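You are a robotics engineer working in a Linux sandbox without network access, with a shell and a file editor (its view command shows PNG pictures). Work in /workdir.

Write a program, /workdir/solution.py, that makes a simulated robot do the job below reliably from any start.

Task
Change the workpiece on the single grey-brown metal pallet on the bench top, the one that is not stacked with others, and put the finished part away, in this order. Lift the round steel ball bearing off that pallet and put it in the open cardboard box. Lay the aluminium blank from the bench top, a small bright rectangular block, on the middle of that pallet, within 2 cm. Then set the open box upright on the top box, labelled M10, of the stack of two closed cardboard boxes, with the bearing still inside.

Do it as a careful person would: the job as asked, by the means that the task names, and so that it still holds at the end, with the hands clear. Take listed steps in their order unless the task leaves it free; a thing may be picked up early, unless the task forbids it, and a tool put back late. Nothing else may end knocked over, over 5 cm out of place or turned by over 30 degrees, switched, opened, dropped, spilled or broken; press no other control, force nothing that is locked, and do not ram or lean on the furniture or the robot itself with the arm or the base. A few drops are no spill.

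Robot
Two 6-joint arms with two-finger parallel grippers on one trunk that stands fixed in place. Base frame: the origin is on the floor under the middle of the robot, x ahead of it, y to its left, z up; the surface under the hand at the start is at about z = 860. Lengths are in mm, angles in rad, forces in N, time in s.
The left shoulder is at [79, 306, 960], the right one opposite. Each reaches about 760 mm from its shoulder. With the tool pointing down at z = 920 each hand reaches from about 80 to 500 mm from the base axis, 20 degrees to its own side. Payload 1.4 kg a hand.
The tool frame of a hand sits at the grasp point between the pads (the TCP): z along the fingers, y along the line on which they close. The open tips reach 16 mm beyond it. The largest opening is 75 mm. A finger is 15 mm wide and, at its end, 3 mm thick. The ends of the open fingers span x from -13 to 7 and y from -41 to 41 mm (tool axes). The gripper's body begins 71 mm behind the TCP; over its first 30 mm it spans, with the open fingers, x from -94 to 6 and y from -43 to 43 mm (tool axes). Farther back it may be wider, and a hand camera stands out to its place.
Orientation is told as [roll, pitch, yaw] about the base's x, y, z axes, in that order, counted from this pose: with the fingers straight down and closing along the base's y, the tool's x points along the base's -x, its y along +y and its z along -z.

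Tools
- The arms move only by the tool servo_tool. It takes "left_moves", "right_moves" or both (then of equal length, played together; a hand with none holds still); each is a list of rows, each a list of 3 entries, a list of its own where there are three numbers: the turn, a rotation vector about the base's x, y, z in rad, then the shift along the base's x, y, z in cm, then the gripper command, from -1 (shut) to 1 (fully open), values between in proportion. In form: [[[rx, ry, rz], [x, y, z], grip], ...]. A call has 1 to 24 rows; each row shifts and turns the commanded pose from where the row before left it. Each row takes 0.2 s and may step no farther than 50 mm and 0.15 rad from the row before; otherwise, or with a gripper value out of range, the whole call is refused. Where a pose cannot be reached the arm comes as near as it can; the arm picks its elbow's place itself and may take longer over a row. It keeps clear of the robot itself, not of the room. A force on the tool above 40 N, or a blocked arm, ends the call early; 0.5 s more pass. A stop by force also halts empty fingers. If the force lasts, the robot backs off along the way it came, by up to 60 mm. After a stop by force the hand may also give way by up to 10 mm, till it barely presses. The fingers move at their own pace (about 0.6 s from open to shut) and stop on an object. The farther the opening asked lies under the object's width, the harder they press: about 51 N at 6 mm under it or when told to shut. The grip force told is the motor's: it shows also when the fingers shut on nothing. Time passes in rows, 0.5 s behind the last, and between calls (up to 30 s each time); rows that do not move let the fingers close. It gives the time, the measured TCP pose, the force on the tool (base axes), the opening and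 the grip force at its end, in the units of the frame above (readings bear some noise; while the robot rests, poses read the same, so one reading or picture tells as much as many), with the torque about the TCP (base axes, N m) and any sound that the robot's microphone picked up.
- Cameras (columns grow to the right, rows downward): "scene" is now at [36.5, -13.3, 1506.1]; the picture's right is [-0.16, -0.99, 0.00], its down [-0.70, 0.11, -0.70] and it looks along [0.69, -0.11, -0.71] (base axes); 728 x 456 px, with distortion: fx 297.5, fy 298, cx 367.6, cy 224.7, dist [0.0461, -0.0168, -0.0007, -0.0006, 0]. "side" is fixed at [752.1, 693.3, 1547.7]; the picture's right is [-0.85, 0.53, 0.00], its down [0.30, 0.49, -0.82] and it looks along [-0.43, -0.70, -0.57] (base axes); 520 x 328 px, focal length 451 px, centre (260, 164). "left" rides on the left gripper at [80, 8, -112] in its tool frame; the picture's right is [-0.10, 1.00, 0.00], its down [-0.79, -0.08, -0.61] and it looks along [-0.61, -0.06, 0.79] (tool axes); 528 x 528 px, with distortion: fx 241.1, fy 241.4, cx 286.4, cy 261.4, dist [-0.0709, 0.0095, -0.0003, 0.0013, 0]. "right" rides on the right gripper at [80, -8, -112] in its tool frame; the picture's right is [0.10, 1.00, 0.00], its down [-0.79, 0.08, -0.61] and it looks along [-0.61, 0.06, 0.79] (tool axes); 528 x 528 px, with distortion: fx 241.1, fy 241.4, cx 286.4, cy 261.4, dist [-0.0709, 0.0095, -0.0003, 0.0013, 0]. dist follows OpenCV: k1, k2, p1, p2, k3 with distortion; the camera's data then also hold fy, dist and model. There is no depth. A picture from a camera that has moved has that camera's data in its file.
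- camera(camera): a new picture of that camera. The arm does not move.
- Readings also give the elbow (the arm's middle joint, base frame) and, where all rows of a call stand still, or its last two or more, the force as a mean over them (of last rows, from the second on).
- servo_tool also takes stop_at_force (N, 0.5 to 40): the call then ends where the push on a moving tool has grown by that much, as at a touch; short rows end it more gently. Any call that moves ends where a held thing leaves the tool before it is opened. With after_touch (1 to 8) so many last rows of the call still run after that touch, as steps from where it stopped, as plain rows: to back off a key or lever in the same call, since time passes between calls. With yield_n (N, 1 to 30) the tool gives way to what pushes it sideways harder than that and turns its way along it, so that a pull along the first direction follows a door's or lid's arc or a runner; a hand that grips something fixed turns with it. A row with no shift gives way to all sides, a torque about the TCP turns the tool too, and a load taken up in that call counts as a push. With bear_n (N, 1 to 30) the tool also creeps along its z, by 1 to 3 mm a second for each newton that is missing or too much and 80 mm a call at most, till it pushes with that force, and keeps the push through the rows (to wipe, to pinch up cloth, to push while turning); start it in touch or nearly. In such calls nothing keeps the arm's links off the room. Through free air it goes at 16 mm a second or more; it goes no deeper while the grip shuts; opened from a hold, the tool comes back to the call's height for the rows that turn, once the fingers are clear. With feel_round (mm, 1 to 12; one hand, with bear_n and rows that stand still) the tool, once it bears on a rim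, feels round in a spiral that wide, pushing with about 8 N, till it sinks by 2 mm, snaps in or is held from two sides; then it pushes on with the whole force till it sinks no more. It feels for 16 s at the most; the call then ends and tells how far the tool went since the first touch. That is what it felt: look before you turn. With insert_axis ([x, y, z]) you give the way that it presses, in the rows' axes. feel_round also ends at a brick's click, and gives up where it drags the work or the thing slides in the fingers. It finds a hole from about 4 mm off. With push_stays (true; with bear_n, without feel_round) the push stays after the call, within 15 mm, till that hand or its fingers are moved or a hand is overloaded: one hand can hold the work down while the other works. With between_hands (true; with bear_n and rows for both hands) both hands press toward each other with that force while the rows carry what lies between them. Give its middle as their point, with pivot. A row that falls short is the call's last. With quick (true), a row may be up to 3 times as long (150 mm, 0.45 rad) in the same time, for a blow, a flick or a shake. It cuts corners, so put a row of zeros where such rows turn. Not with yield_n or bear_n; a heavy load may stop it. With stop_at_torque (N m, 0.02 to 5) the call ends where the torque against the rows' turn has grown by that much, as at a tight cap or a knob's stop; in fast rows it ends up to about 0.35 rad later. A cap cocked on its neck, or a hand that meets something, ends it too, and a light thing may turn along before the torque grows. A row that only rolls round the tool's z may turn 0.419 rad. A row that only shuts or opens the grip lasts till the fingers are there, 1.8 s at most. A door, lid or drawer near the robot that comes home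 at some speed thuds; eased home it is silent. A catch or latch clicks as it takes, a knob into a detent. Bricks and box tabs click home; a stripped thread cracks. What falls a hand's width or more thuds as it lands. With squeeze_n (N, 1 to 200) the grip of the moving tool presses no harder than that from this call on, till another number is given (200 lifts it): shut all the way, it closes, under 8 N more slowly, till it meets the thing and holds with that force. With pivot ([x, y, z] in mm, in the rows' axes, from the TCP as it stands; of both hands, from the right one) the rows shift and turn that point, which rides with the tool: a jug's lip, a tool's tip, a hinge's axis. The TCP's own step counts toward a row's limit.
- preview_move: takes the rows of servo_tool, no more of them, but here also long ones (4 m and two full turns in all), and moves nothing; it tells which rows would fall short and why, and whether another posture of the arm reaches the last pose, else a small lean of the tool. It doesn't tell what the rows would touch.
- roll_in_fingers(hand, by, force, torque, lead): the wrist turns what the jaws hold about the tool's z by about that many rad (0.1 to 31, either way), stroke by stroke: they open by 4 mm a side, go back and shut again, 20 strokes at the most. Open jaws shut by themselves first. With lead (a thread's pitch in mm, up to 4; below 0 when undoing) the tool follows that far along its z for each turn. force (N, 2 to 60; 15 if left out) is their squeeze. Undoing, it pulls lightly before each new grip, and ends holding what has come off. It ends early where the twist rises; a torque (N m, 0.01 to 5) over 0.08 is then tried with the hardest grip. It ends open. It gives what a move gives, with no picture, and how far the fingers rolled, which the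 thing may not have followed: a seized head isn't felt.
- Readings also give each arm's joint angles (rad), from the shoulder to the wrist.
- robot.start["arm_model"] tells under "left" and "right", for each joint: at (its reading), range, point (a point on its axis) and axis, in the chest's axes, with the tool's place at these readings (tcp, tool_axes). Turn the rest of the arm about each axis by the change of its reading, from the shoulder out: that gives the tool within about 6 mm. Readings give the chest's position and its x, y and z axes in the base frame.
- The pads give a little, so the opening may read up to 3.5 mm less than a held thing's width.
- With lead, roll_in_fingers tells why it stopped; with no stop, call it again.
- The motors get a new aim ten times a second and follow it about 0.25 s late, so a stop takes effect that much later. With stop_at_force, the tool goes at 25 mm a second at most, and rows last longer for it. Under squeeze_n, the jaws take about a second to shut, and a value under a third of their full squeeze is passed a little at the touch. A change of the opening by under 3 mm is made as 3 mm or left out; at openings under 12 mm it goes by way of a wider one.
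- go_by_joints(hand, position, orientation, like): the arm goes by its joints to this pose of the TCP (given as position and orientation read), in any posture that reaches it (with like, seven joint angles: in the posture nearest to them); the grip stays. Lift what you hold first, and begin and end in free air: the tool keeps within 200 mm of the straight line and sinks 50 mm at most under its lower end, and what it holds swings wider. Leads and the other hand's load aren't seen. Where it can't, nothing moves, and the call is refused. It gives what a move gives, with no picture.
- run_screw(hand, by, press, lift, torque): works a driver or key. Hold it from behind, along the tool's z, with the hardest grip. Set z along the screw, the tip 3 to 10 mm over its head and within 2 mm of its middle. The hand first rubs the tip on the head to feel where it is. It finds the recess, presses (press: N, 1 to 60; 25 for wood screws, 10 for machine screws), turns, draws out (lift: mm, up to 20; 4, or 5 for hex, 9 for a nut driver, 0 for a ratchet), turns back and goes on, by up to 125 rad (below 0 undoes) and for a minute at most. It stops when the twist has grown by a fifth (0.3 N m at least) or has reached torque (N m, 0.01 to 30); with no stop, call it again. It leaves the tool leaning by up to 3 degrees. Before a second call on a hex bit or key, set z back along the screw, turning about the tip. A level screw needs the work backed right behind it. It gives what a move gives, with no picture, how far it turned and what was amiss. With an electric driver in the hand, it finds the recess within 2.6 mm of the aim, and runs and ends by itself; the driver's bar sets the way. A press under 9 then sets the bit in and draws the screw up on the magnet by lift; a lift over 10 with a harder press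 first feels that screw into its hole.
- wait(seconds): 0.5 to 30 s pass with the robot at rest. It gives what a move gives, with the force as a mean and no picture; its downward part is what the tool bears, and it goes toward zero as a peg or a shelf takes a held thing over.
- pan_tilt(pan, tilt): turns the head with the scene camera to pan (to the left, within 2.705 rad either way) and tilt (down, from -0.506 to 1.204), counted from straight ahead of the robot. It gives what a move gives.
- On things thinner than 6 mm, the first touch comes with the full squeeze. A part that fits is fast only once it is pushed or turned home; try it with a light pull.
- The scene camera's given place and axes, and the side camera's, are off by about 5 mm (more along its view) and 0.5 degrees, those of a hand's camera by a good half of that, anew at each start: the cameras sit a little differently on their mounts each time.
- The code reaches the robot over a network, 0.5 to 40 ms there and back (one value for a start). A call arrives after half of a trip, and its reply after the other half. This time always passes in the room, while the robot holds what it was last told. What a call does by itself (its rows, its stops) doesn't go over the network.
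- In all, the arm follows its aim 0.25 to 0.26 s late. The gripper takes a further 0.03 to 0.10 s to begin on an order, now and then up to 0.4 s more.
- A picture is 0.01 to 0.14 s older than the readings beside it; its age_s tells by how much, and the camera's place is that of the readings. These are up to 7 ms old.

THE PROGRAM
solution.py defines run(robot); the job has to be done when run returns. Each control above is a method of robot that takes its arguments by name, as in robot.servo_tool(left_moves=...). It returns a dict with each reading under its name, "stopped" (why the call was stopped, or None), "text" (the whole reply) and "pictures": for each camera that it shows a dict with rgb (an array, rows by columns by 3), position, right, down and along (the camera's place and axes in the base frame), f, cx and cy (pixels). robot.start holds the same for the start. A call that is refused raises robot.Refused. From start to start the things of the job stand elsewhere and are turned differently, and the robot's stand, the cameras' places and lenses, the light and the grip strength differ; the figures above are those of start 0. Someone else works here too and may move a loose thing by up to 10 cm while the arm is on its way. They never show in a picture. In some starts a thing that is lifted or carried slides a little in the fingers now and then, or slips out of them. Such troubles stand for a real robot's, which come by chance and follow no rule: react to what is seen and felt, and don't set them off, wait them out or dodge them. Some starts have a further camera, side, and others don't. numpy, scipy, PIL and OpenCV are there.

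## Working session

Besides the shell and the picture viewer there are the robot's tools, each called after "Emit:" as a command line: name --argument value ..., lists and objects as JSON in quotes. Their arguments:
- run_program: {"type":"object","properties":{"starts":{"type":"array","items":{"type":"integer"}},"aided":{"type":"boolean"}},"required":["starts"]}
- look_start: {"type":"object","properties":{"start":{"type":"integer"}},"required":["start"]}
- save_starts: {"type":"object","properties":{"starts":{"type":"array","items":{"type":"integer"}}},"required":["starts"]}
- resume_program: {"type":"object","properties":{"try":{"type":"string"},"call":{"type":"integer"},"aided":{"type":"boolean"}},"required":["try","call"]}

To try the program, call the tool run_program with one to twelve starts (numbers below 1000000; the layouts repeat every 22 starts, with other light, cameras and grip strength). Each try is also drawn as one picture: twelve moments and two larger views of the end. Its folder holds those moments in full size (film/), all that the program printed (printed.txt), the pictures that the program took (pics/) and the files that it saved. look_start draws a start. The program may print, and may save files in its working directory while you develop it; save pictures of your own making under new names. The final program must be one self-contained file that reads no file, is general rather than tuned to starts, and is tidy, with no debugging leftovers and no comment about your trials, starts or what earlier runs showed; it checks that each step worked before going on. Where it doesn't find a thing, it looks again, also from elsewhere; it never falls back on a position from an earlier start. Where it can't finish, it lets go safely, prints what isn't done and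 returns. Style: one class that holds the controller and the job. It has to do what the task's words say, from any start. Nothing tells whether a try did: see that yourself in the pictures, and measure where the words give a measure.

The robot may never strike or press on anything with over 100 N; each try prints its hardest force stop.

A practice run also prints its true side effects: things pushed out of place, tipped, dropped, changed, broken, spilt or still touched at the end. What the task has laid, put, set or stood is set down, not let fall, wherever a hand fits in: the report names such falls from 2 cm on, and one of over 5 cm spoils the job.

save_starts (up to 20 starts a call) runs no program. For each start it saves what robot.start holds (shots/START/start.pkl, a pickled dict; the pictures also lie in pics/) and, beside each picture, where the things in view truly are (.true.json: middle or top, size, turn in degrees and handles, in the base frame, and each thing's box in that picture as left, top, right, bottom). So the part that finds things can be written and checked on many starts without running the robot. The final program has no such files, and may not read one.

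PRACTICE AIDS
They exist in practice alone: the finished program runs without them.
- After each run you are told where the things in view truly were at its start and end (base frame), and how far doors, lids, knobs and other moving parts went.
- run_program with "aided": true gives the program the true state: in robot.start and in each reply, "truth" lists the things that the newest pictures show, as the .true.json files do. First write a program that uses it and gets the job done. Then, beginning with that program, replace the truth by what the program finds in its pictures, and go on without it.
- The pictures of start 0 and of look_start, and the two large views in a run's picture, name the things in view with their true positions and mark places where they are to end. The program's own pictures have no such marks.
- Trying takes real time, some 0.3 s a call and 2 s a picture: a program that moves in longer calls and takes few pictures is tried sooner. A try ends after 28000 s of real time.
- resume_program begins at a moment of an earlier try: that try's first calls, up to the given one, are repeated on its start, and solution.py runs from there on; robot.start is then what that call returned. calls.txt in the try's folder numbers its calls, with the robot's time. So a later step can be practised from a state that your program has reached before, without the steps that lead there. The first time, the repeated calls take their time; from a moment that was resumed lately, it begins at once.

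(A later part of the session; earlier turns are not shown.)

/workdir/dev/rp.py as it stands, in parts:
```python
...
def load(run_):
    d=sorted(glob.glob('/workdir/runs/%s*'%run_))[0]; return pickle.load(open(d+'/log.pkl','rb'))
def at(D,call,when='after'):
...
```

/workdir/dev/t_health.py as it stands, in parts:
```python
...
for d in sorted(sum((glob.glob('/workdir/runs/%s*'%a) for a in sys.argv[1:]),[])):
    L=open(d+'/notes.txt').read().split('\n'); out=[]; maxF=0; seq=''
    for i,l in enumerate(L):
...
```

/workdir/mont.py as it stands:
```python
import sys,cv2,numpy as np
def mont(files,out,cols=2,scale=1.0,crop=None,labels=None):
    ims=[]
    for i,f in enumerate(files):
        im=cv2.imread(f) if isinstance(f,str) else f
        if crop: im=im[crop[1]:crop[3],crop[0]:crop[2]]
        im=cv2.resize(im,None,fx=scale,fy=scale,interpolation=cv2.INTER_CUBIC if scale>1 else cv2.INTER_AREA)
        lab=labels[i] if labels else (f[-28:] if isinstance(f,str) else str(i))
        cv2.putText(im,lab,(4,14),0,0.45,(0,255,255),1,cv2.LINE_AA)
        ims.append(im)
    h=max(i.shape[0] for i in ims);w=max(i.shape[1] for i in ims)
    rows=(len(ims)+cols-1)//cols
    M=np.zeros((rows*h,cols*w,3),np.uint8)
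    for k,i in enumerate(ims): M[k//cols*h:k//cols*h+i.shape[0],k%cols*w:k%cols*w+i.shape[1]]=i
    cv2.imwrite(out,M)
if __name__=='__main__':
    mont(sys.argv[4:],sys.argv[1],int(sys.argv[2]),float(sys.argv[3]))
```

Emit:
run_program --starts '[1023,1024,1025,1026,1027,1028,1029,1030,1031,1032,1033]'

```text
start 1023: the program ran to its end; ended at 342 s after 231 calls; force stops 0; side effects: none; picture: runs/018_start1023/film.png
truly, at the start (base frame, mm): ball bearing middle [520.0, -220.0, 899.0], turned 0.0 degrees; packing box middle [620.0, 47.0, 900.0], turned 13.0 degrees; aluminium blank middle [437.0, -11.0, 870.0], turned 155.0 degrees; pallet middle [511.0, -220.0, 876.0], turned 0.0 degrees; stud box middle [530.0, 320.0, 965.0], turned 0.0 degrees; stud box middle [530.0, 320.0, 895.0], turned 90.0 degrees; dowel pin middle [670.0, -300.0, 895.0], turned 0.0 degrees; dowel block middle [670.0, -300.0, 875.0], turned -90.0 degrees; dowel pin middle [670.0, -255.0, 895.0], turned 0.0 degrees; left bench drawer middle [533.0, 553.0, 711.0], slid to 0.0 (shut 0.0, open 380.0); right bench drawer middle [533.0, -553.0, 711.0], slid to 0.0 (shut 0.0, open 380.0); dowel pin middle [700.0, -200.0, 887.0], turned 0.0 degrees; middle bench drawer middle [533.0, 0.0, 711.0], slid to 0.0 (shut 0.0, open 380.0); job card middle [690.0, -530.0, 860.0], turned -90.0 degrees
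truly, at the end (base frame, mm): ball bearing middle [535.0, 321.0, 1011.0], turned 100.0 degrees; packing box middle [534.0, 321.0, 1040.0], turned 180.0 degrees; aluminium blank middle [519.0, -220.0, 902.0], turned -171.0 degrees; pallet middle [511.0, -220.0, 876.0], turned 0.0 degrees; stud box middle [530.0, 320.0, 965.0], turned 0.0 degrees; stud box middle [530.0, 320.0, 895.0], turned 90.0 degrees
truly, parts that move: left bench drawer slides from 0 (shut) to 380 (open) mm: 0 at the start, 0 to 0 on the way, 0 at the end; right bench drawer slides from 0 (shut) to 380 (open) mm: 0 at the start, 0 to 0 on the way, 0 at the end; middle bench drawer slides from 0 (shut) to 380 (open) mm: 0 at the start, 0 to 0 on the way, 0 at the end; heater switch turns from 0 (shut) to 90 (open) degrees: 0 at the start, 0 to 0 on the way, 0 at the end; gauge lifting handle slides from 0 (shut) to 42 (open) mm: -0 at the start, -0 to -0 on the way, -0 at the end
Setback: the right hand was stopped: stopped in row 2 (right hand): the held thing left the tool; the commanded pose is now the measured one
The job is done.

start 1024: the program ran to its end; ended at 242 s after 166 calls; force stops 0; side effects: none; picture: runs/018_start1024/film.png
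truly, at the start (base frame, mm): ball bearing middle [470.0, -220.0, 899.0], turned 0.0 degrees; packing box middle [538.0, 18.0, 900.0], turned -23.0 degrees; aluminium blank middle [341.0, -55.0, 870.0], turned -84.0 degrees; pallet middle [461.0, -220.0, 876.0], turned 0.0 degrees; stud box middle [480.0, 320.0, 965.0], turned 0.0 degrees; stud box middle [480.0, 320.0, 895.0], turned 90.0 degrees; dowel pin middle [620.0, -300.0, 895.0], turned 0.0 degrees; dowel block middle [620.0, -300.0, 875.0], turned -90.0 degrees; dowel pin middle [620.0, -255.0, 895.0], turned 0.0 degrees; right bench drawer middle [483.0, -553.0, 711.0], slid to 0.0 (shut 0.0, open 380.0); dowel pin middle [650.0, -200.0, 887.0], turned 0.0 degrees; middle bench drawer middle [483.0, 0.0, 711.0], slid to 0.0 (shut 0.0, open 380.0); job card middle [640.0, -530.0, 860.0], turned -90.0 degrees; left bench drawer middle [483.0, 553.0, 711.0], slid to 0.0 (shut 0.0, open 380.0); oil pad tin middle [750.0, -290.0, 869.0], turned -90.0 degrees
truly, at the end (base frame, mm): ball bearing middle [484.0, 316.0, 1011.0], turned 69.0 degrees; packing box middle [481.0, 319.0, 1040.0], turned 0.0 degrees; aluminium blank middle [469.0, -220.0, 902.0], turned -170.0 degrees; pallet middle [461.0, -220.0, 876.0], turned 0.0 degrees; stud box middle [480.0, 320.0, 965.0], turned 0.0 degrees; stud box middle [480.0, 320.0, 895.0], turned 90.0 degrees
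truly, parts that move: right bench drawer slides from 0 (shut) to 380 (open) mm: 0 at the start, 0 to 0 on the way, 0 at the end; middle bench drawer slides from 0 (shut) to 380 (open) mm: 0 at the start, 0 to 0 on the way, 0 at the end; left bench drawer slides from 0 (shut) to 380 (open) mm: 0 at the start, 0 to 0 on the way, 0 at the end; heater switch turns from 0 (shut) to 90 (open) degrees: 0 at the start, 0 to 0 on the way, 0 at the end; cell stop button slides from 0 (shut) to 6 (open) mm: 0 at the start, 0 to 0 on the way, 0 at the end; reset button slides from 0 (shut) to 4 (open) mm: -0 at the start, -0 to -0 on the way, -0 at the end; gauge lifting handle slides from 0 (shut) to 42 (open) mm: -0 at the start, -0 to -0 on the way, -0 at the end
Setback: the blank isn't where it was
The job is done.

start 1025: the program ran to its end; ended at 265 s after 187 calls; force stops 0; side effects: none; picture: runs/018_start1025/film.png
truly, at the start (base frame, mm): ball bearing middle [570.0, -270.0, 899.0], turned 0.0 degrees; packing box middle [713.0, 18.0, 900.0], turned 91.0 degrees; aluminium blank middle [432.0, -89.0, 870.0], turned 106.0 degrees; pallet middle [561.0, -270.0, 876.0], turned 0.0 degrees; stud box middle [580.0, 270.0, 965.0], turned 0.0 degrees; stud box middle [580.0, 270.0, 895.0], turned 90.0 degrees; dowel pin middle [720.0, -305.0, 895.0], turned 0.0 degrees; dowel pin middle [720.0, -350.0, 895.0], turned 0.0 degrees; dowel block middle [720.0, -350.0, 875.0], turned -90.0 degrees; dowel pin middle [750.0, -250.0, 887.0], turned 0.0 degrees; middle bench drawer middle [583.0, -50.0, 711.0], slid to 0.0 (shut 0.0, open 380.0); left bench drawer middle [583.0, 503.0, 711.0], slid to 0.0 (shut 0.0, open 380.0); right bench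 drawer middle [583.0, -603.0, 711.0], slid to 0.0 (shut 0.0, open 380.0); job card middle [740.0, -580.0, 860.0], turned -90.0 degrees
truly, at the end (base frame, mm): ball bearing middle [575.0, 271.0, 1011.0], turned 103.0 degrees; packing box middle [575.0, 273.0, 1040.0], turned -179.0 degrees; aluminium blank middle [570.0, -272.0, 902.0], turned 93.0 degrees; pallet middle [561.0, -270.0, 876.0], turned 0.0 degrees; stud box middle [580.0, 270.0, 965.0], turned 0.0 degrees
truly, parts that move: middle bench drawer slides from 0 (shut) to 380 (open) mm: 0 at the start, 0 to 0 on the way, 0 at the end; left bench drawer slides from 0 (shut) to 380 (open) mm: 0 at the start, 0 to 0 on the way, 0 at the end; right bench drawer slides from 0 (shut) to 380 (open) mm: 0 at the start, 0 to 0 on the way, 0 at the end; heater switch turns from 0 (shut) to 90 (open) degrees: 0 at the start, 0 to 0 on the way, 0 at the end; gauge lifting handle slides from 0 (shut) to 42 (open) mm: -0 at the start, -0 to -0 on the way, -0 at the end; cell stop button slides from 0 (shut) to 6 (open) mm: 0 at the start, 0 to 0 on the way, 0 at the end; reset button slides from 0 (shut) to 4 (open) mm: -0 at the start, -0 to -0 on the way, -0 at the end
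The job is done.

start 1026: the program ran to its end; ended at 332 s after 204 calls; force stops 0; side effects: none; picture: runs/018_start1026/film.png
truly, at the start (base frame, mm): ball bearing middle [570.0, -270.0, 899.0], turned 0.0 degrees; packing box middle [677.0, -8.0, 900.0], turned -158.0 degrees; aluminium blank middle [494.0, -93.0, 870.0], turned 18.0 degrees; pallet middle [561.0, -270.0, 876.0], turned 0.0 degrees; stud box middle [580.0, 270.0, 965.0], turned 0.0 degrees; stud box middle [580.0, 270.0, 895.0], turned 90.0 degrees; dowel pin middle [720.0, -305.0, 895.0], turned 0.0 degrees; dowel pin middle [720.0, -350.0, 895.0], turned 0.0 degrees; dowel block middle [720.0, -350.0, 875.0], turned -90.0 degrees; dowel pin middle [750.0, -250.0, 887.0], turned 0.0 degrees; middle bench drawer middle [583.0, -50.0, 711.0], slid to 0.0 (shut 0.0, open 380.0); left bench drawer middle [583.0, 503.0, 711.0], slid to 0.0 (shut 0.0, open 380.0); right bench drawer middle [583.0, -603.0, 711.0], slid to 0.0 (shut 0.0, open 380.0); job card middle [740.0, -580.0, 860.0], turned -90.0 degrees
truly, at the end (base frame, mm): ball bearing middle [580.0, 271.0, 1011.0], turned 102.0 degrees; packing box middle [581.0, 271.0, 1040.0], turned 0.0 degrees; aluminium blank middle [564.0, -269.0, 902.0], turned 3.0 degrees; pallet middle [561.0, -270.0, 876.0], turned 0.0 degrees; stud box middle [580.0, 270.0, 965.0], turned 0.0 degrees
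truly, parts that move: middle bench drawer slides from 0 (shut) to 380 (open) mm: 0 at the start, 0 to 0 on the way, 0 at the end; left bench drawer slides from 0 (shut) to 380 (open) mm: 0 at the start, 0 to 0 on the way, 0 at the end; right bench drawer slides from 0 (shut) to 380 (open) mm: 0 at the start, 0 to 0 on the way, 0 at the end; heater switch turns from 0 (shut) to 90 (open) degrees: 0 at the start, 0 to 0 on the way, 0 at the end; gauge lifting handle slides from 0 (shut) to 42 (open) mm: -0 at the start, -0 to -0 on the way, -0 at the end
Setback: the blank isn't where it was
The job is done.

start 1027: the program ran to its end; ended at 396 s after 213 calls; force stops 0; side effects: none; picture: runs/018_start1027/film.png
truly, at the start (base frame, mm): ball bearing middle [570.0, -270.0, 899.0], turned 0.0 degrees; packing box middle [701.0, -7.0, 900.0], turned -68.0 degrees; aluminium blank middle [520.0, -122.0, 870.0], turned -92.0 degrees; pallet middle [561.0, -270.0, 876.0], turned 0.0 degrees; stud box middle [580.0, 270.0, 965.0], turned 0.0 degrees; stud box middle [580.0, 270.0, 895.0], turned 90.0 degrees; dowel pin middle [720.0, -305.0, 895.0], turned 0.0 degrees; dowel pin middle [720.0, -350.0, 895.0], turned 0.0 degrees; dowel block middle [720.0, -350.0, 875.0], turned -90.0 degrees; middle bench drawer middle [583.0, -50.0, 711.0], slid to 0.0 (shut 0.0, open 380.0); dowel pin middle [750.0, -250.0, 887.0], turned 0.0 degrees; left bench drawer middle [583.0, 503.0, 711.0], slid to 0.0 (shut 0.0, open 380.0); right bench drawer middle [583.0, -603.0, 711.0], slid to 0.0 (shut 0.0, open 380.0); job card middle [740.0, -580.0, 860.0], turned -90.0 degrees
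truly, at the end (base frame, mm): ball bearing middle [582.0, 268.0, 1011.0], turned 100.0 degrees; packing box middle [584.0, 273.0, 1040.0], turned -6.0 degrees; aluminium blank middle [568.0, -271.0, 902.0], turned -177.0 degrees; pallet middle [561.0, -270.0, 876.0], turned 0.0 degrees; stud box middle [580.0, 270.0, 965.0], turned 0.0 degrees
truly, parts that move: middle bench drawer slides from 0 (shut) to 380 (open) mm: 0 at the start, 0 to 0 on the way, 0 at the end; left bench drawer slides from 0 (shut) to 380 (open) mm: 0 at the start, 0 to 0 on the way, 0 at the end; right bench drawer slides from 0 (shut) to 380 (open) mm: 0 at the start, 0 to 0 on the way, 0 at the end; heater switch turns from 0 (shut) to 90 (open) degrees: 0 at the start, 0 to 0 on the way, 0 at the end; cell stop button slides from 0 (shut) to 6 (open) mm: 0 at the start, 0 to 0 on the way, 0 at the end; gauge lifting handle slides from 0 (shut) to 42 (open) mm: -0 at the start, -0 to -0 on the way, -0 at the end
Setback: the left hand doesn't see the box where it was
Setback: the left hand doesn't see the box where it was
The job is done.

start 1028: the program ran to its end; ended at 346 s after 214 calls; force stops 0; side effects: none; picture: runs/018_start1028/film.png
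truly, at the start (base frame, mm): ball bearing middle [570.0, -270.0, 899.0], turned 0.0 degrees; packing box middle [647.0, 11.0, 900.0], turned 16.0 degrees; aluminium blank middle [441.0, -50.0, 870.0], turned 68.0 degrees; pallet middle [561.0, -270.0, 876.0], turned 0.0 degrees; stud box middle [580.0, 270.0, 965.0], turned 0.0 degrees; stud box middle [580.0, 270.0, 895.0], turned 90.0 degrees; dowel pin middle [720.0, -305.0, 895.0], turned 0.0 degrees; dowel pin middle [720.0, -350.0, 895.0], turned 0.0 degrees; dowel block middle [720.0, -350.0, 875.0], turned -90.0 degrees; dowel pin middle [750.0, -250.0, 887.0], turned 0.0 degrees; middle bench drawer middle [583.0, -50.0, 711.0], slid to 0.0 (shut 0.0, open 380.0); left bench drawer middle [583.0, 503.0, 711.0], slid to 0.0 (shut 0.0, open 380.0); right bench drawer middle [583.0, -603.0, 711.0], slid to 0.0 (shut 0.0, open 380.0); job card middle [740.0, -580.0, 860.0], turned -90.0 degrees
truly, at the end (base frame, mm): ball bearing middle [575.0, 272.0, 1011.0], turned 97.0 degrees; packing box middle [578.0, 273.0, 1040.0], turned -180.0 degrees; aluminium blank middle [571.0, -272.0, 902.0], turned 93.0 degrees; pallet middle [561.0, -270.0, 876.0], turned 0.0 degrees; stud box middle [580.0, 270.0, 965.0], turned 0.0 degrees
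truly, parts that move: middle bench drawer slides from 0 (shut) to 380 (open) mm: 0 at the start, 0 to 0 on the way, 0 at the end; left bench drawer slides from 0 (shut) to 380 (open) mm: 0 at the start, 0 to 0 on the way, 0 at the end; right bench drawer slides from 0 (shut) to 380 (open) mm: 0 at the start, 0 to 0 on the way, 0 at the end; heater switch turns from 0 (shut) to 90 (open) degrees: 0 at the start, 0 to 0 on the way, 0 at the end; gauge lifting handle slides from 0 (shut) to 42 (open) mm: -0 at the start, -0 to -0 on the way, -0 at the end
Setback: the left hand doesn't see the box where it was
The job is done.

start 1029: the program ran to its end; ended at 227 s after 160 calls; force stops 0; side effects: none; picture: runs/018_start1029/film.png
truly, at the start (base frame, mm): ball bearing middle [520.0, -220.0, 899.0], turned 0.0 degrees; packing box middle [658.0, 33.0, 900.0], turned 103.0 degrees; aluminium blank middle [379.0, 21.0, 870.0], turned -90.0 degrees; pallet middle [511.0, -220.0, 876.0], turned 0.0 degrees; stud box middle [530.0, 320.0, 965.0], turned 0.0 degrees; stud box middle [530.0, 320.0, 895.0], turned 90.0 degrees; dowel pin middle [670.0, -300.0, 895.0], turned 0.0 degrees; dowel block middle [670.0, -300.0, 875.0], turned -90.0 degrees; dowel pin middle [670.0, -255.0, 895.0], turned 0.0 degrees; left bench drawer middle [533.0, 553.0, 711.0], slid to 0.0 (shut 0.0, open 380.0); right bench drawer middle [533.0, -553.0, 711.0], slid to 0.0 (shut 0.0, open 380.0); dowel pin middle [700.0, -200.0, 887.0], turned 0.0 degrees; middle bench drawer middle [533.0, 0.0, 711.0], slid to 0.0 (shut 0.0, open 380.0); job card middle [690.0, -530.0, 860.0], turned -90.0 degrees
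truly, at the end (base frame, mm): ball bearing middle [530.0, 318.0, 1011.0], turned 94.0 degrees; packing box middle [531.0, 321.0, 1040.0], turned 180.0 degrees; aluminium blank middle [520.0, -219.0, 902.0], turned -81.0 degrees; pallet middle [511.0, -220.0, 876.0], turned 0.0 degrees; stud box middle [530.0, 320.0, 965.0], turned 0.0 degrees; stud box middle [530.0, 320.0, 895.0], turned 90.0 degrees
truly, parts that move: left bench drawer slides from 0 (shut) to 380 (open) mm: 0 at the start, 0 to 0 on the way, 0 at the end; right bench drawer slides from 0 (shut) to 380 (open) mm: 0 at the start, 0 to 0 on the way, 0 at the end; middle bench drawer slides from 0 (shut) to 380 (open) mm: 0 at the start, 0 to 0 on the way, 0 at the end; heater switch turns from 0 (shut) to 90 (open) degrees: 0 at the start, 0 to 0 on the way, 0 at the end; cell stop button slides from 0 (shut) to 6 (open) mm: 0 at the start, 0 to 0 on the way, 0 at the end; gauge lifting handle slides from 0 (shut) to 42 (open) mm: -0 at the start, -0 to -0 on the way, -0 at the end; reset button slides from 0 (shut) to 4 (open) mm: -0 at the start, -0 to -0 on the way, -0 at the end
The job is done.

start 1030: the program ran to its end; ended at 243 s after 168 calls; force stops 0; side effects: none; picture: runs/018_start1030/film.png
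truly, at the start (base frame, mm): ball bearing middle [520.0, -270.0, 899.0], turned 0.0 degrees; packing box middle [584.0, 21.0, 900.0], turned -20.0 degrees; aluminium blank middle [400.0, -82.0, 870.0], turned 84.0 degrees; pallet middle [511.0, -270.0, 876.0], turned 0.0 degrees; stud box middle [530.0, 270.0, 965.0], turned 0.0 degrees; stud box middle [530.0, 270.0, 895.0], turned 90.0 degrees; left bench drawer middle [533.0, 503.0, 711.0], slid to 0.0 (shut 0.0, open 380.0); dowel pin middle [670.0, -305.0, 895.0], turned 0.0 degrees; dowel pin middle [670.0, -350.0, 895.0], turned 0.0 degrees; dowel block middle [670.0, -350.0, 875.0], turned -90.0 degrees; middle bench drawer middle [533.0, -50.0, 711.0], slid to 0.0 (shut 0.0, open 380.0); dowel pin middle [700.0, -250.0, 887.0], turned 0.0 degrees; right bench drawer middle [533.0, -603.0, 711.0], slid to 0.0 (shut 0.0, open 380.0)
truly, at the end (base frame, mm): ball bearing middle [527.0, 269.0, 1011.0], turned 87.0 degrees; packing box middle [528.0, 270.0, 1040.0], turned 0.0 degrees; aluminium blank middle [518.0, -272.0, 902.0], turned 3.0 degrees; pallet middle [511.0, -270.0, 876.0], turned 0.0 degrees; stud box middle [530.0, 270.0, 965.0], turned 0.0 degrees; stud box middle [530.0, 270.0, 895.0], turned 90.0 degrees
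truly, parts that move: left bench drawer slides from 0 (shut) to 380 (open) mm: 0 at the start, 0 to 0 on the way, 0 at the end; middle bench drawer slides from 0 (shut) to 380 (open) mm: 0 at the start, 0 to 0 on the way, 0 at the end; right bench drawer slides from 0 (shut) to 380 (open) mm: 0 at the start, 0 to 0 on the way, 0 at the end; heater switch turns from 0 (shut) to 90 (open) degrees: 0 at the start, 0 to 0 on the way, 0 at the end; gauge lifting handle slides from 0 (shut) to 42 (open) mm: -0 at the start, -0 to -0 on the way, -0 at the end
The job is done.

start 1031: the program ran to its end; ended at 238 s after 165 calls; force stops 0; side effects: none; picture: runs/018_start1031/film.png
truly, at the start (base frame, mm): ball bearing middle [470.0, -320.0, 899.0], turned 0.0 degrees; packing box middle [539.0, -44.0, 900.0], turned -139.0 degrees; aluminium blank middle [348.0, -92.0, 870.0], turned -82.0 degrees; pallet middle [461.0, -320.0, 876.0], turned 0.0 degrees; stud box middle [480.0, 220.0, 965.0], turned 0.0 degrees; left bench drawer middle [483.0, 453.0, 711.0], slid to 0.0 (shut 0.0, open 380.0); stud box middle [480.0, 220.0, 895.0], turned 90.0 degrees; sanding block middle [630.0, 580.0, 875.0], turned -80.0 degrees; dowel pin middle [620.0, -355.0, 895.0], turned 0.0 degrees; middle bench drawer middle [483.0, -100.0, 711.0], slid to 0.0 (shut 0.0, open 380.0); dowel pin middle [620.0, -400.0, 895.0], turned 0.0 degrees; dowel block middle [620.0, -400.0, 875.0], turned -90.0 degrees; dowel pin middle [650.0, -300.0, 887.0], turned 0.0 degrees; steel plate middle [655.0, 720.0, 870.0], turned 0.0 degrees; marker start button middle [782.0, 530.0, 900.0], slid to -0.0 (shut 0.0, open 4.0); right bench drawer middle [483.0,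 -653.0, 711.0], slid to 0.0 (shut 0.0, open 380.0)
truly, at the end (base frame, mm): ball bearing middle [481.0, 221.0, 1011.0], turned 78.0 degrees; packing box middle [481.0, 220.0, 1040.0], turned -178.0 degrees; aluminium blank middle [467.0, -321.0, 902.0], turned -94.0 degrees; pallet middle [461.0, -320.0, 876.0], turned 0.0 degrees; stud box middle [480.0, 220.0, 965.0], turned 0.0 degrees; stud box middle [480.0, 220.0, 895.0], turned 90.0 degrees
truly, parts that move: left bench drawer slides from 0 (shut) to 380 (open) mm: 0 at the start, 0 to 0 on the way, 0 at the end; middle bench drawer slides from 0 (shut) to 380 (open) mm: 0 at the start, 0 to 0 on the way, 0 at the end; marker start button slides from 0 (shut) to 4 (open) mm: -0 at the start, -0 to -0 on the way, -0 at the end; right bench drawer slides from 0 (shut) to 380 (open) mm: 0 at the start, 0 to 0 on the way, 0 at the end; heater switch turns from 0 (shut) to 90 (open) degrees: 0 at the start, 0 to 0 on the way, 0 at the end; cell stop button slides from 0 (shut) to 6 (open) mm: 0 at the start, 0 to 0 on the way, 0 at the end; reset button slides from 0 (shut) to 4 (open) mm: -0 at the start, -0 to -0 on the way, -0 at the end; gauge lifting handle slides from 0 (shut) to 42 (open) mm: -0 at the start, -0 to -0 on the way, -0 at the end
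The job is done.

start 1032: the program ran to its end; ended at 283 s after 211 calls; force stops 0; side effects: none; picture: runs/018_start1032/film.png
truly, at the start (base frame, mm): ball bearing middle [520.0, -270.0, 899.0], turned 0.0 degrees; packing box middle [659.0, 0.0, 900.0], turned 68.0 degrees; aluminium blank middle [395.0, -109.0, 870.0], turned 172.0 degrees; pallet middle [511.0, -270.0, 876.0], turned 0.0 degrees; stud box middle [530.0, 270.0, 965.0], turned 0.0 degrees; stud box middle [530.0, 270.0, 895.0], turned 90.0 degrees; left bench drawer middle [533.0, 503.0, 711.0], slid to 0.0 (shut 0.0, open 380.0); dowel pin middle [670.0, -305.0, 895.0], turned 0.0 degrees; dowel pin middle [670.0, -350.0, 895.0], turned 0.0 degrees; dowel block middle [670.0, -350.0, 875.0], turned -90.0 degrees; middle bench drawer middle [533.0, -50.0, 711.0], slid to 0.0 (shut 0.0, open 380.0); dowel pin middle [700.0, -250.0, 887.0], turned 0.0 degrees; right bench drawer middle [533.0, -603.0, 711.0], slid to 0.0 (shut 0.0, open 380.0)
truly, at the end (base frame, mm): ball bearing middle [527.0, 270.0, 1011.0], turned 104.0 degrees; packing box middle [529.0, 270.0, 1040.0], turned -179.0 degrees; aluminium blank middle [518.0, -272.0, 902.0], turned -178.0 degrees; pallet middle [511.0, -270.0, 876.0], turned 0.0 degrees; stud box middle [530.0, 270.0, 965.0], turned 0.0 degrees; stud box middle [530.0, 270.0, 895.0], turned 90.0 degrees
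truly, parts that move: left bench drawer slides from 0 (shut) to 380 (open) mm: 0 at the start, 0 to 0 on the way, 0 at the end; middle bench drawer slides from 0 (shut) to 380 (open) mm: 0 at the start, 0 to 0 on the way, 0 at the end; right bench drawer slides from 0 (shut) to 380 (open) mm: 0 at the start, 0 to 0 on the way, 0 at the end; heater switch turns from 0 (shut) to 90 (open) degrees: 0 at the start, 0 to 0 on the way, 0 at the end; cell stop button slides from 0 (shut) to 6 (open) mm: 0 at the start, 0 to 0 on the way, 0 at the end; bench scale tare button slides from 0 (shut) to 2 (open) mm: -0 at the start, -0 to -0 on the way, -0 at the end; gauge lifting handle slides from 0 (shut) to 42 (open) mm: -0 at the start, -0 to -0 on the way, -0 at the end
Setback: the bearing isn't where it was
Setback: the right hand was stopped: stopped in row 9 (right hand): the held thing left the tool; the commanded pose is now the measured one
The job is done.

start 1033: the program ran to its end; ended at 294 s after 195 calls; force stops 0; side effects: none; picture: runs/018_start1033/film.png
truly, at the start (base frame, mm): ball bearing middle [470.0, -270.0, 899.0], turned 0.0 degrees; packing box middle [550.0, 59.0, 900.0], turned -2.0 degrees; aluminium blank middle [436.0, -121.0, 870.0], turned -63.0 degrees; pallet middle [461.0, -270.0, 876.0], turned 0.0 degrees; stud box middle [480.0, 270.0, 965.0], turned 0.0 degrees; dowel pin middle [620.0, -305.0, 895.0], turned 0.0 degrees; dowel pin middle [620.0, -350.0, 895.0], turned 0.0 degrees; dowel block middle [620.0, -350.0, 875.0], turned -90.0 degrees; stud box middle [480.0, 270.0, 895.0], turned 90.0 degrees; dowel pin middle [650.0, -250.0, 887.0], turned 0.0 degrees; middle bench drawer middle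 [483.0, -50.0, 711.0], slid to 0.0 (shut 0.0, open 380.0); right bench drawer middle [483.0, -603.0, 711.0], slid to 0.0 (shut 0.0, open 380.0); left bench drawer middle [483.0, 503.0, 711.0], slid to 0.0 (shut 0.0, open 380.0); job card middle [640.0, -580.0, 860.0], turned -90.0 degrees; oil pad tin middle [750.0, -340.0, 869.0], turned -90.0 degrees
truly, at the end (base frame, mm): ball bearing middle [481.0, 272.0, 1011.0], turned 77.0 degrees; packing box middle [481.0, 272.0, 1040.0], turned 0.0 degrees; aluminium blank middle [466.0, -268.0, 902.0], turned 4.0 degrees; pallet middle [461.0, -270.0, 876.0], turned 0.0 degrees; stud box middle [480.0, 270.0, 965.0], turned 0.0 degrees; stud box middle [480.0, 270.0, 895.0], turned 90.0 degrees
truly, parts that move: middle bench drawer slides from 0 (shut) to 380 (open) mm: 0 at the start, 0 to 0 on the way, 0 at the end; right bench drawer slides from 0 (shut) to 380 (open) mm: 0 at the start, 0 to 0 on the way, 0 at the end; left bench drawer slides from 0 (shut) to 380 (open) mm: 0 at the start, 0 to 0 on the way, 0 at the end; heater switch turns from 0 (shut) to 90 (open) degrees: 0 at the start, 0 to 0 on the way, 0 at the end; cell stop button slides from 0 (shut) to 6 (open) mm: 0 at the start, 0 to 0 on the way, 0 at the end; reset button slides from 0 (shut) to 4 (open) mm: -0 at the start, -0 to -0 on the way, -0 at the end; gauge lifting handle slides from 0 (shut) to 42 (open) mm: -0 at the start, -0 to -0 on the way, -0 at the end
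The job is done.
```

```bash
cd /workdir; python dev/t_health.py 018; cat > dev/t_sb.py <<'EOF'
from rp import *
import re
np.set_printoptions(precision=0,suppress=True,linewidth=170)
for r in sys.argv[1:]:
  for d in sorted(glob.glob('/workdir/runs/%s*'%r)):
    D=pickle.load(open(d+'/log.pkl','rb')); L=open(d+'/notes.txt').read().split('\n')
    for i,l in enumerate(L):
        if 'SETBACK' in l and 'left the tool' not in l:
            c=int(l.split()[0]); a=[s for s in D['snaps'] if s['call']<=c][-1]; b=[s for s in D['snaps'] if s['call']>c and s['camera']=='scene'][0]
            mv={n:(b['after']['things'][n]-a['before']['things'][n])[:2,3] for n in a['before']['things'] if n in b['after']['things']}
            print(d[-13:],c,l[l.index('SETBACK')+8:][:50],{n:v for n,v in mv.items() if np.abs(v).max()>8}); print('    ',re.sub(' +',' ',L[i-1])[:200])
EOF
cd dev; python t_sb.py 018
```

```text
018_start1023 kbrk!kT F15 
018_start1024 rk!bkT F13 93 jump [5.4, -2.5, 1.7]
018_start1025 brkT F15 6 look scene MISS ['bearing']; 8 look scene MISS ['bearing']; 182 look left MISS ['bearing']; 185 look scene MISS ['bearing']
018_start1026 k!kbrkT F16 197 jump [4.3, 1.1, 8.9]
018_start1027 b!b!brkT F16 6 look scene MISS ['bearing']; 8 look scene MISS ['bearing']; 26 look left MISS ['box']; 49 look left MISS ['box']; 210 look left MISS ['bearing']
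018_start1028 bb!brkT F16 46 look left MISS ['box']; 211 look left MISS ['bearing']
018_start1029 brkT F14 
018_start1030 brkT F15 
018_start1031 brkT F16 147 look scene MISS ['top box']
018_start1032 br!r!rkT F16 
018_start1033 kbrkT F14 179 look scene MISS ['top box']
018_start1024 63 the blank isn't where it was {'blank': array([ 96., -17.])}
      63 110.7 look right ('blank',) | fin 0.79/414 top 0.98/37 box 0.85/625 pal 0.95/353 bla 0.17/376 ; fin 0.79/413 top 0.98/37 box 0.85/624 pal 0.95/352 ; fin 0.79/414 bla 0.96/561 ; fin 0.79/414 top 0.
018_start1026 18 the blank isn't where it was {'blank': array([ 9., 69.])}
      18 85.5 look right ('blank',) | fin 0.94/397 top 0.92/239 box 0.71/541 pal 0.92/476 bea 0.94/266 low 0.91/269 ; fin 0.94/397 bla 0.85/321 ; fin 0.94/397 bla 0.74/98 ; fin 0.94/397 top 0.93/239 box 0.
018_start1027 26 the left hand doesn't see the box where it was {}
      26 91.0 look left ('box',) MISS ['box'] | fin 0.99/62 pal 0.95/280 bla 0.84/384 bea 0.60/138 | 1.3s
018_start1027 49 the left hand doesn't see the box where it was {}
      49 154.9 look left ('box',) MISS ['box'] | fin 0.99/63 pal 0.90/282 bla 0.86/386 bea 0.56/138 | 1.4s
018_start1028 46 the left hand doesn't see the box where it was {'box': array([ 62., -63.])}
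      46 130.5 look left ('box',) MISS ['box'] | fin 0.88/389 box 0.29/1552 pal 0.80/77 bla 0.84/277 bea 0.38/82 ; fin 0.88/389 pal 0.93/79 bla 0.84/275 ; fin 0.89/390 box 0.87/1171 | 2.6s
018_start1032 54 the bearing isn't where it was {'bearing': array([ 52., -45.])}
      54 102.3 look right ('bearing',) | fin 0.82/424 box 0.93/490 pal 0.98/615 bea 0.00/315 ; fin 0.82/424 box 0.92/490 pal 0.98/615 ; fin 0.83/423 bea 0.96/102 ; fin 0.83/423 box 0.93/490 pal 0.98/616 be
```

```bash
cd /workdir/dev && ls && wc -l p*.py ../solution.py && cat build.sh
```

```text
alt1.py
bak1
bak2
bak3
base.py
build.sh
cal0.py
dev_fault.py
dev_tail.py
e1.py
ed.py
ex1.py
ex2.py
ex3.py
f0.py
fault.sh
final.py
fit0.py
g0.py
old1.py
p1_head.py
p2_see.py
p3_plan.py
p4_look.py
p5_job.py
rp.py
t_all.py
t_astray.py
t_c2.py
t_c28.py
t_chart.py
t_e.py
t_end.py
t_find.py
t_fric.py
t_hand.py
t_health.py
t_hold.py
t_hold2.py
t_j.py
t_lay.py
t_lift.py
t_low.py
t_low2.py
t_moved.py
t_plan.py
t_rel.py
t_repick.py
t_repick2.py
t_ring.py
t_s.py
t_sb.py
t_slip.py
t_st.py
t_survey.py
t_tip.py
t_tipb.py
t_unused.py
t_worth.py
vis0.py
   353 p1_head.py
   404 p2_see.py
   357 p3_plan.py
   283 p4_look.py
   277 p5_job.py
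  1781 ../solution.py
  3455 total
#!/bin/bash
cd /workdir/dev
cat p1_head.py p2_see.py p3_plan.py p4_look.py p5_job.py > final.py
if [ "$1" = final ]; then cp final.py ../solution.py; else cat final.py dev_tail.py > ../solution.py; fi
python -c "import ast;ast.parse(open('../solution.py').read())" && wc -l ../solution.py
```

```bash
cd /workdir/dev && grep -n "def " p*.py | head -150
```

```text
p1_head.py:56:def turn(axis, angle):
p1_head.py:68:def pose(place=(0, 0, 0), axes=np.eye(3)):
p1_head.py:75:def tool_axes(heading, tilt):
p1_head.py:80:def nudged(frame, step):
p1_head.py:85:def difference(start, end):
p1_head.py:91:def near(first, second, shift, spin):
p1_head.py:96:def raised(frame, height):
p1_head.py:100:def backed_off(tool, up, back=0.0, lean=0.0):
p1_head.py:107:def tilt_of(frame):
p1_head.py:112:def yaw_of(frame):
p1_head.py:116:def levelled(frame):
p1_head.py:120:def outward(frame, points):
p1_head.py:125:def inward(frame, points):
p1_head.py:130:def unit(vectors):
p1_head.py:134:def arm_base(hand):
p1_head.py:138:def forward(hand, joints):
p1_head.py:151:def inverse(hand, tool):
p1_head.py:168:def rectangle(length, width):
p1_head.py:172:def circle(radius, count=24):
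p1_head.py:177:def outline(name):
p1_head.py:189:def at_height(corners, z):
p1_head.py:193:def upper_face(name, axes):
p1_head.py:202:def loop(points):
p1_head.py:206:def ring(corners, z):
p1_head.py:210:def posts(corners, low, high):
p1_head.py:214:def edge_samples(lines, spacing, dark_side=None):
p1_head.py:225:def model_edges(name):
p1_head.py:241:def finger_edges(opening):
p1_head.py:250:def model_blocks(name):
p1_head.py:262:def hand_sections(opening):
p1_head.py:264:    def section(z, x0, x1, y0, y1):
p1_head.py:272:def hand_points(opening):
p1_head.py:283:def body_points(name):
p1_head.py:290:def foot_of(name, frame):
p1_head.py:295:def distance_to(name, frame, points):
p1_head.py:305:def line(start, end, count):
p1_head.py:312:def combinations(*choices):
p2_see.py:10:    def __init__(self, robot):
p2_see.py:28:    def forget(self, name, spread):
p2_see.py:34:    def loosen(self, name, spread):
p2_see.py:37:    def suppose(self, name, frame, shift=12.0, spin=6 * DEG):
p2_see.py:46:    def read_pose(self, hand):
p2_see.py:50:    def true_pose(self, hand, read=None, errors=None):
p2_see.py:58:    def reading_for(self, hand, target):
p2_see.py:65:    def joints_for(self, hand, tools):
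p2_see.py:71:    def sensitivity(self, frames_of, camera):
p2_see.py:82:    def carry_along(self, hand):
p2_see.py:91:    def slacken(self, hand, spread):
p2_see.py:100:    def take_view(self, camera):
p2_see.py:115:    def camera_pose(self, view, errors=None):
p2_see.py:123:    def project(view, eye, points):
p2_see.py:135:    def robot_mask(self, view):
p2_see.py:155:    def arm_balls(self, hand, tool):
p2_see.py:168:    def hidden(points, eye, frames):
p2_see.py:180:    def visible_edges(self, view, eye, frames, names):
p2_see.py:198:    def in_plain_view(self, view, name):
p2_see.py:205:    def match_edges(self, view, eye, samples, reach):
p2_see.py:232:    def own_length(match):
p2_see.py:241:    def refine(self, view, names, frames, certainty, steps, widest):
p2_see.py:276:    def fit(self, view, names):
p2_see.py:278:        def own_frames(errors):
p2_see.py:303:    def pixel_doubt(self, view, names, frames, guesses):
p2_see.py:315:    def accept(self, found):
p2_see.py:327:    def top_view(self, view, height, region, scale):
p2_see.py:336:    def bench_tone(self, view):
p2_see.py:344:    def candidates(self, view, name, rest, region, others):
p2_see.py:371:    def outline_scores(top, corners, mappings, colour):
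p2_see.py:394:    def ring_score(self, view, top, axes):
p3_plan.py:4:    def joint_margin(self, hand, tools):
p3_plan.py:9:    def clearance(self, hand, tools, opening, things, floor=None):
p3_plan.py:21:    def load_room(self, hand, tools, things):
p3_plan.py:26:    def easiest(self, hand, options, cost, opening, things, floor=None):
p3_plan.py:43:    def without(things, *names):
p3_plan.py:46:    def plan_pick(self, hand, name, things, tilt_wanted):
p3_plan.py:72:    def plan_lay(self, hand, name, things, spots, spot_cost, rise, grip=None):
p3_plan.py:99:    def plan_into_box(self, hand, things, grip=None):
p3_plan.py:104:    def plan_onto_pallet(self, hand, things, grip=None):
p3_plan.py:110:    def plan_aside(self, hand, things, grip=None):
p3_plan.py:125:    def plan_lift(self, hand, way):
p3_plan.py:141:    def plan_topple(self, hand, name, things):
p3_plan.py:161:    def plan_take(self, name, things, lay):
p3_plan.py:169:    def plan_bearing(self, things):
p3_plan.py:175:    def plan_blank(self, things):
p3_plan.py:179:    def wall_grips(offsets, depths):
p3_plan.py:191:    def plan_grips(self, hand, things, offsets=(0.0,), depths=(GRIP_DEPTH,)):
p3_plan.py:203:    def plan_box(self, takes, things, goals, goal_cost):
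p3_plan.py:215:    def plan_set(self, hand, things, goals, goal_cost, grip):
p3_plan.py:223:    def stack_goals(things):
p3_plan.py:229:    def plan_stacking(self, things):
p3_plan.py:232:    def free_places(self, things):
p3_plan.py:244:    def ease_of(self, things, steps, floor=0.0):
p3_plan.py:253:    def plan_shift(self, things, steps, at_least):
p3_plan.py:283:    def carry_way(self, hand, things, grip, goal):
p3_plan.py:313:    def lack_of_room(way, rooms, ample):
p3_plan.py:318:    def plan_peer(self, hand, spot, swing, slant):
p3_plan.py:329:    def route(self, hand, goal):
p4_look.py:4:    def support_of(self, name, frame=None):
p4_look.py:18:    def resting_heights(self, name):
p4_look.py:27:    def confirm(self, view):
p4_look.py:43:    def search(self, view, name, attitudes, area, others):
p4_look.py:59:    def adopt(self, view, name, found):
p4_look.py:79:    def find(self, view, name, seen):
p4_look.py:88:    def tipped(self, name):
p4_look.py:91:    def contents(self):
p4_look.py:96:    def find_lower_box(self, view):
p4_look.py:98:        def merit(frame):
p4_look.py:107:    def allow_slide(self, view, hand):
p4_look.py:116:    def look(self, camera, *wanted):
p4_look.py:135:    def survey(self):
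p4_look.py:162:    def viewpoints(self, hand, missing):
p4_look.py:164:        def around(spot):
p4_look.py:176:    def still_missing(self, camera, names):
p4_look.py:182:    def chart_bench(self, view):
p4_look.py:195:    def bench_margin(self, points):
p4_look.py:201:    def gauge(self, hand):
p4_look.py:212:    def servo(self, hand, steps):
p4_look.py:226:    def move(self, hand, way, pace):
p4_look.py:236:    def settle(self, hand, target, tolerance=2.0):
p4_look.py:247:    def reach(self, hand, target, tolerance=2.0):
p4_look.py:251:    def travel(self, hand, goal):
p4_look.py:255:    def set_opening(self, hand, opening):
p4_look.py:259:    def width(self, hand):
p4_look.py:262:    def withdraw(self, hand):
p4_look.py:269:    def park(self, hand):
p4_look.py:274:    def lower_till_rest(self, hand, expected, deepest):
p5_job.py:4:    def watch(self, hand, name):
p5_job.py:18:    def approach(self, hand, name, stages):
p5_job.py:31:    def grasp(self, hand, name, width):
p5_job.py:43:    def holds(self, hand):
p5_job.py:46:    def check_hold(self, hand, *wanted):
p5_job.py:55:    def release(self, hand):
p5_job.py:67:    def set_down(self, hand, frame, foot):
p5_job.py:83:    def pick(self, name, plan):
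p5_job.py:94:    def topple(self, name, plan):
p5_job.py:110:    def lay(self, onto, planner):
p5_job.py:126:    def transfer(self, name, plan, onto, planner):
p5_job.py:134:    def check_rest(self, hand, name, support):
p5_job.py:141:    def carry_box(self, hand, onto, goal):
p5_job.py:157:    def move_box(self, plan, onto):
p5_job.py:176:    def put_back(self, hand):
p5_job.py:186:    def free_hand(self, hand):
p5_job.py:209:    def open_steps(self):
p5_job.py:217:    def make_room(self, steps):
p5_job.py:235:    def work(self):
p5_job.py:259:    def run(self):
p5_job.py:276:def run(robot):
```

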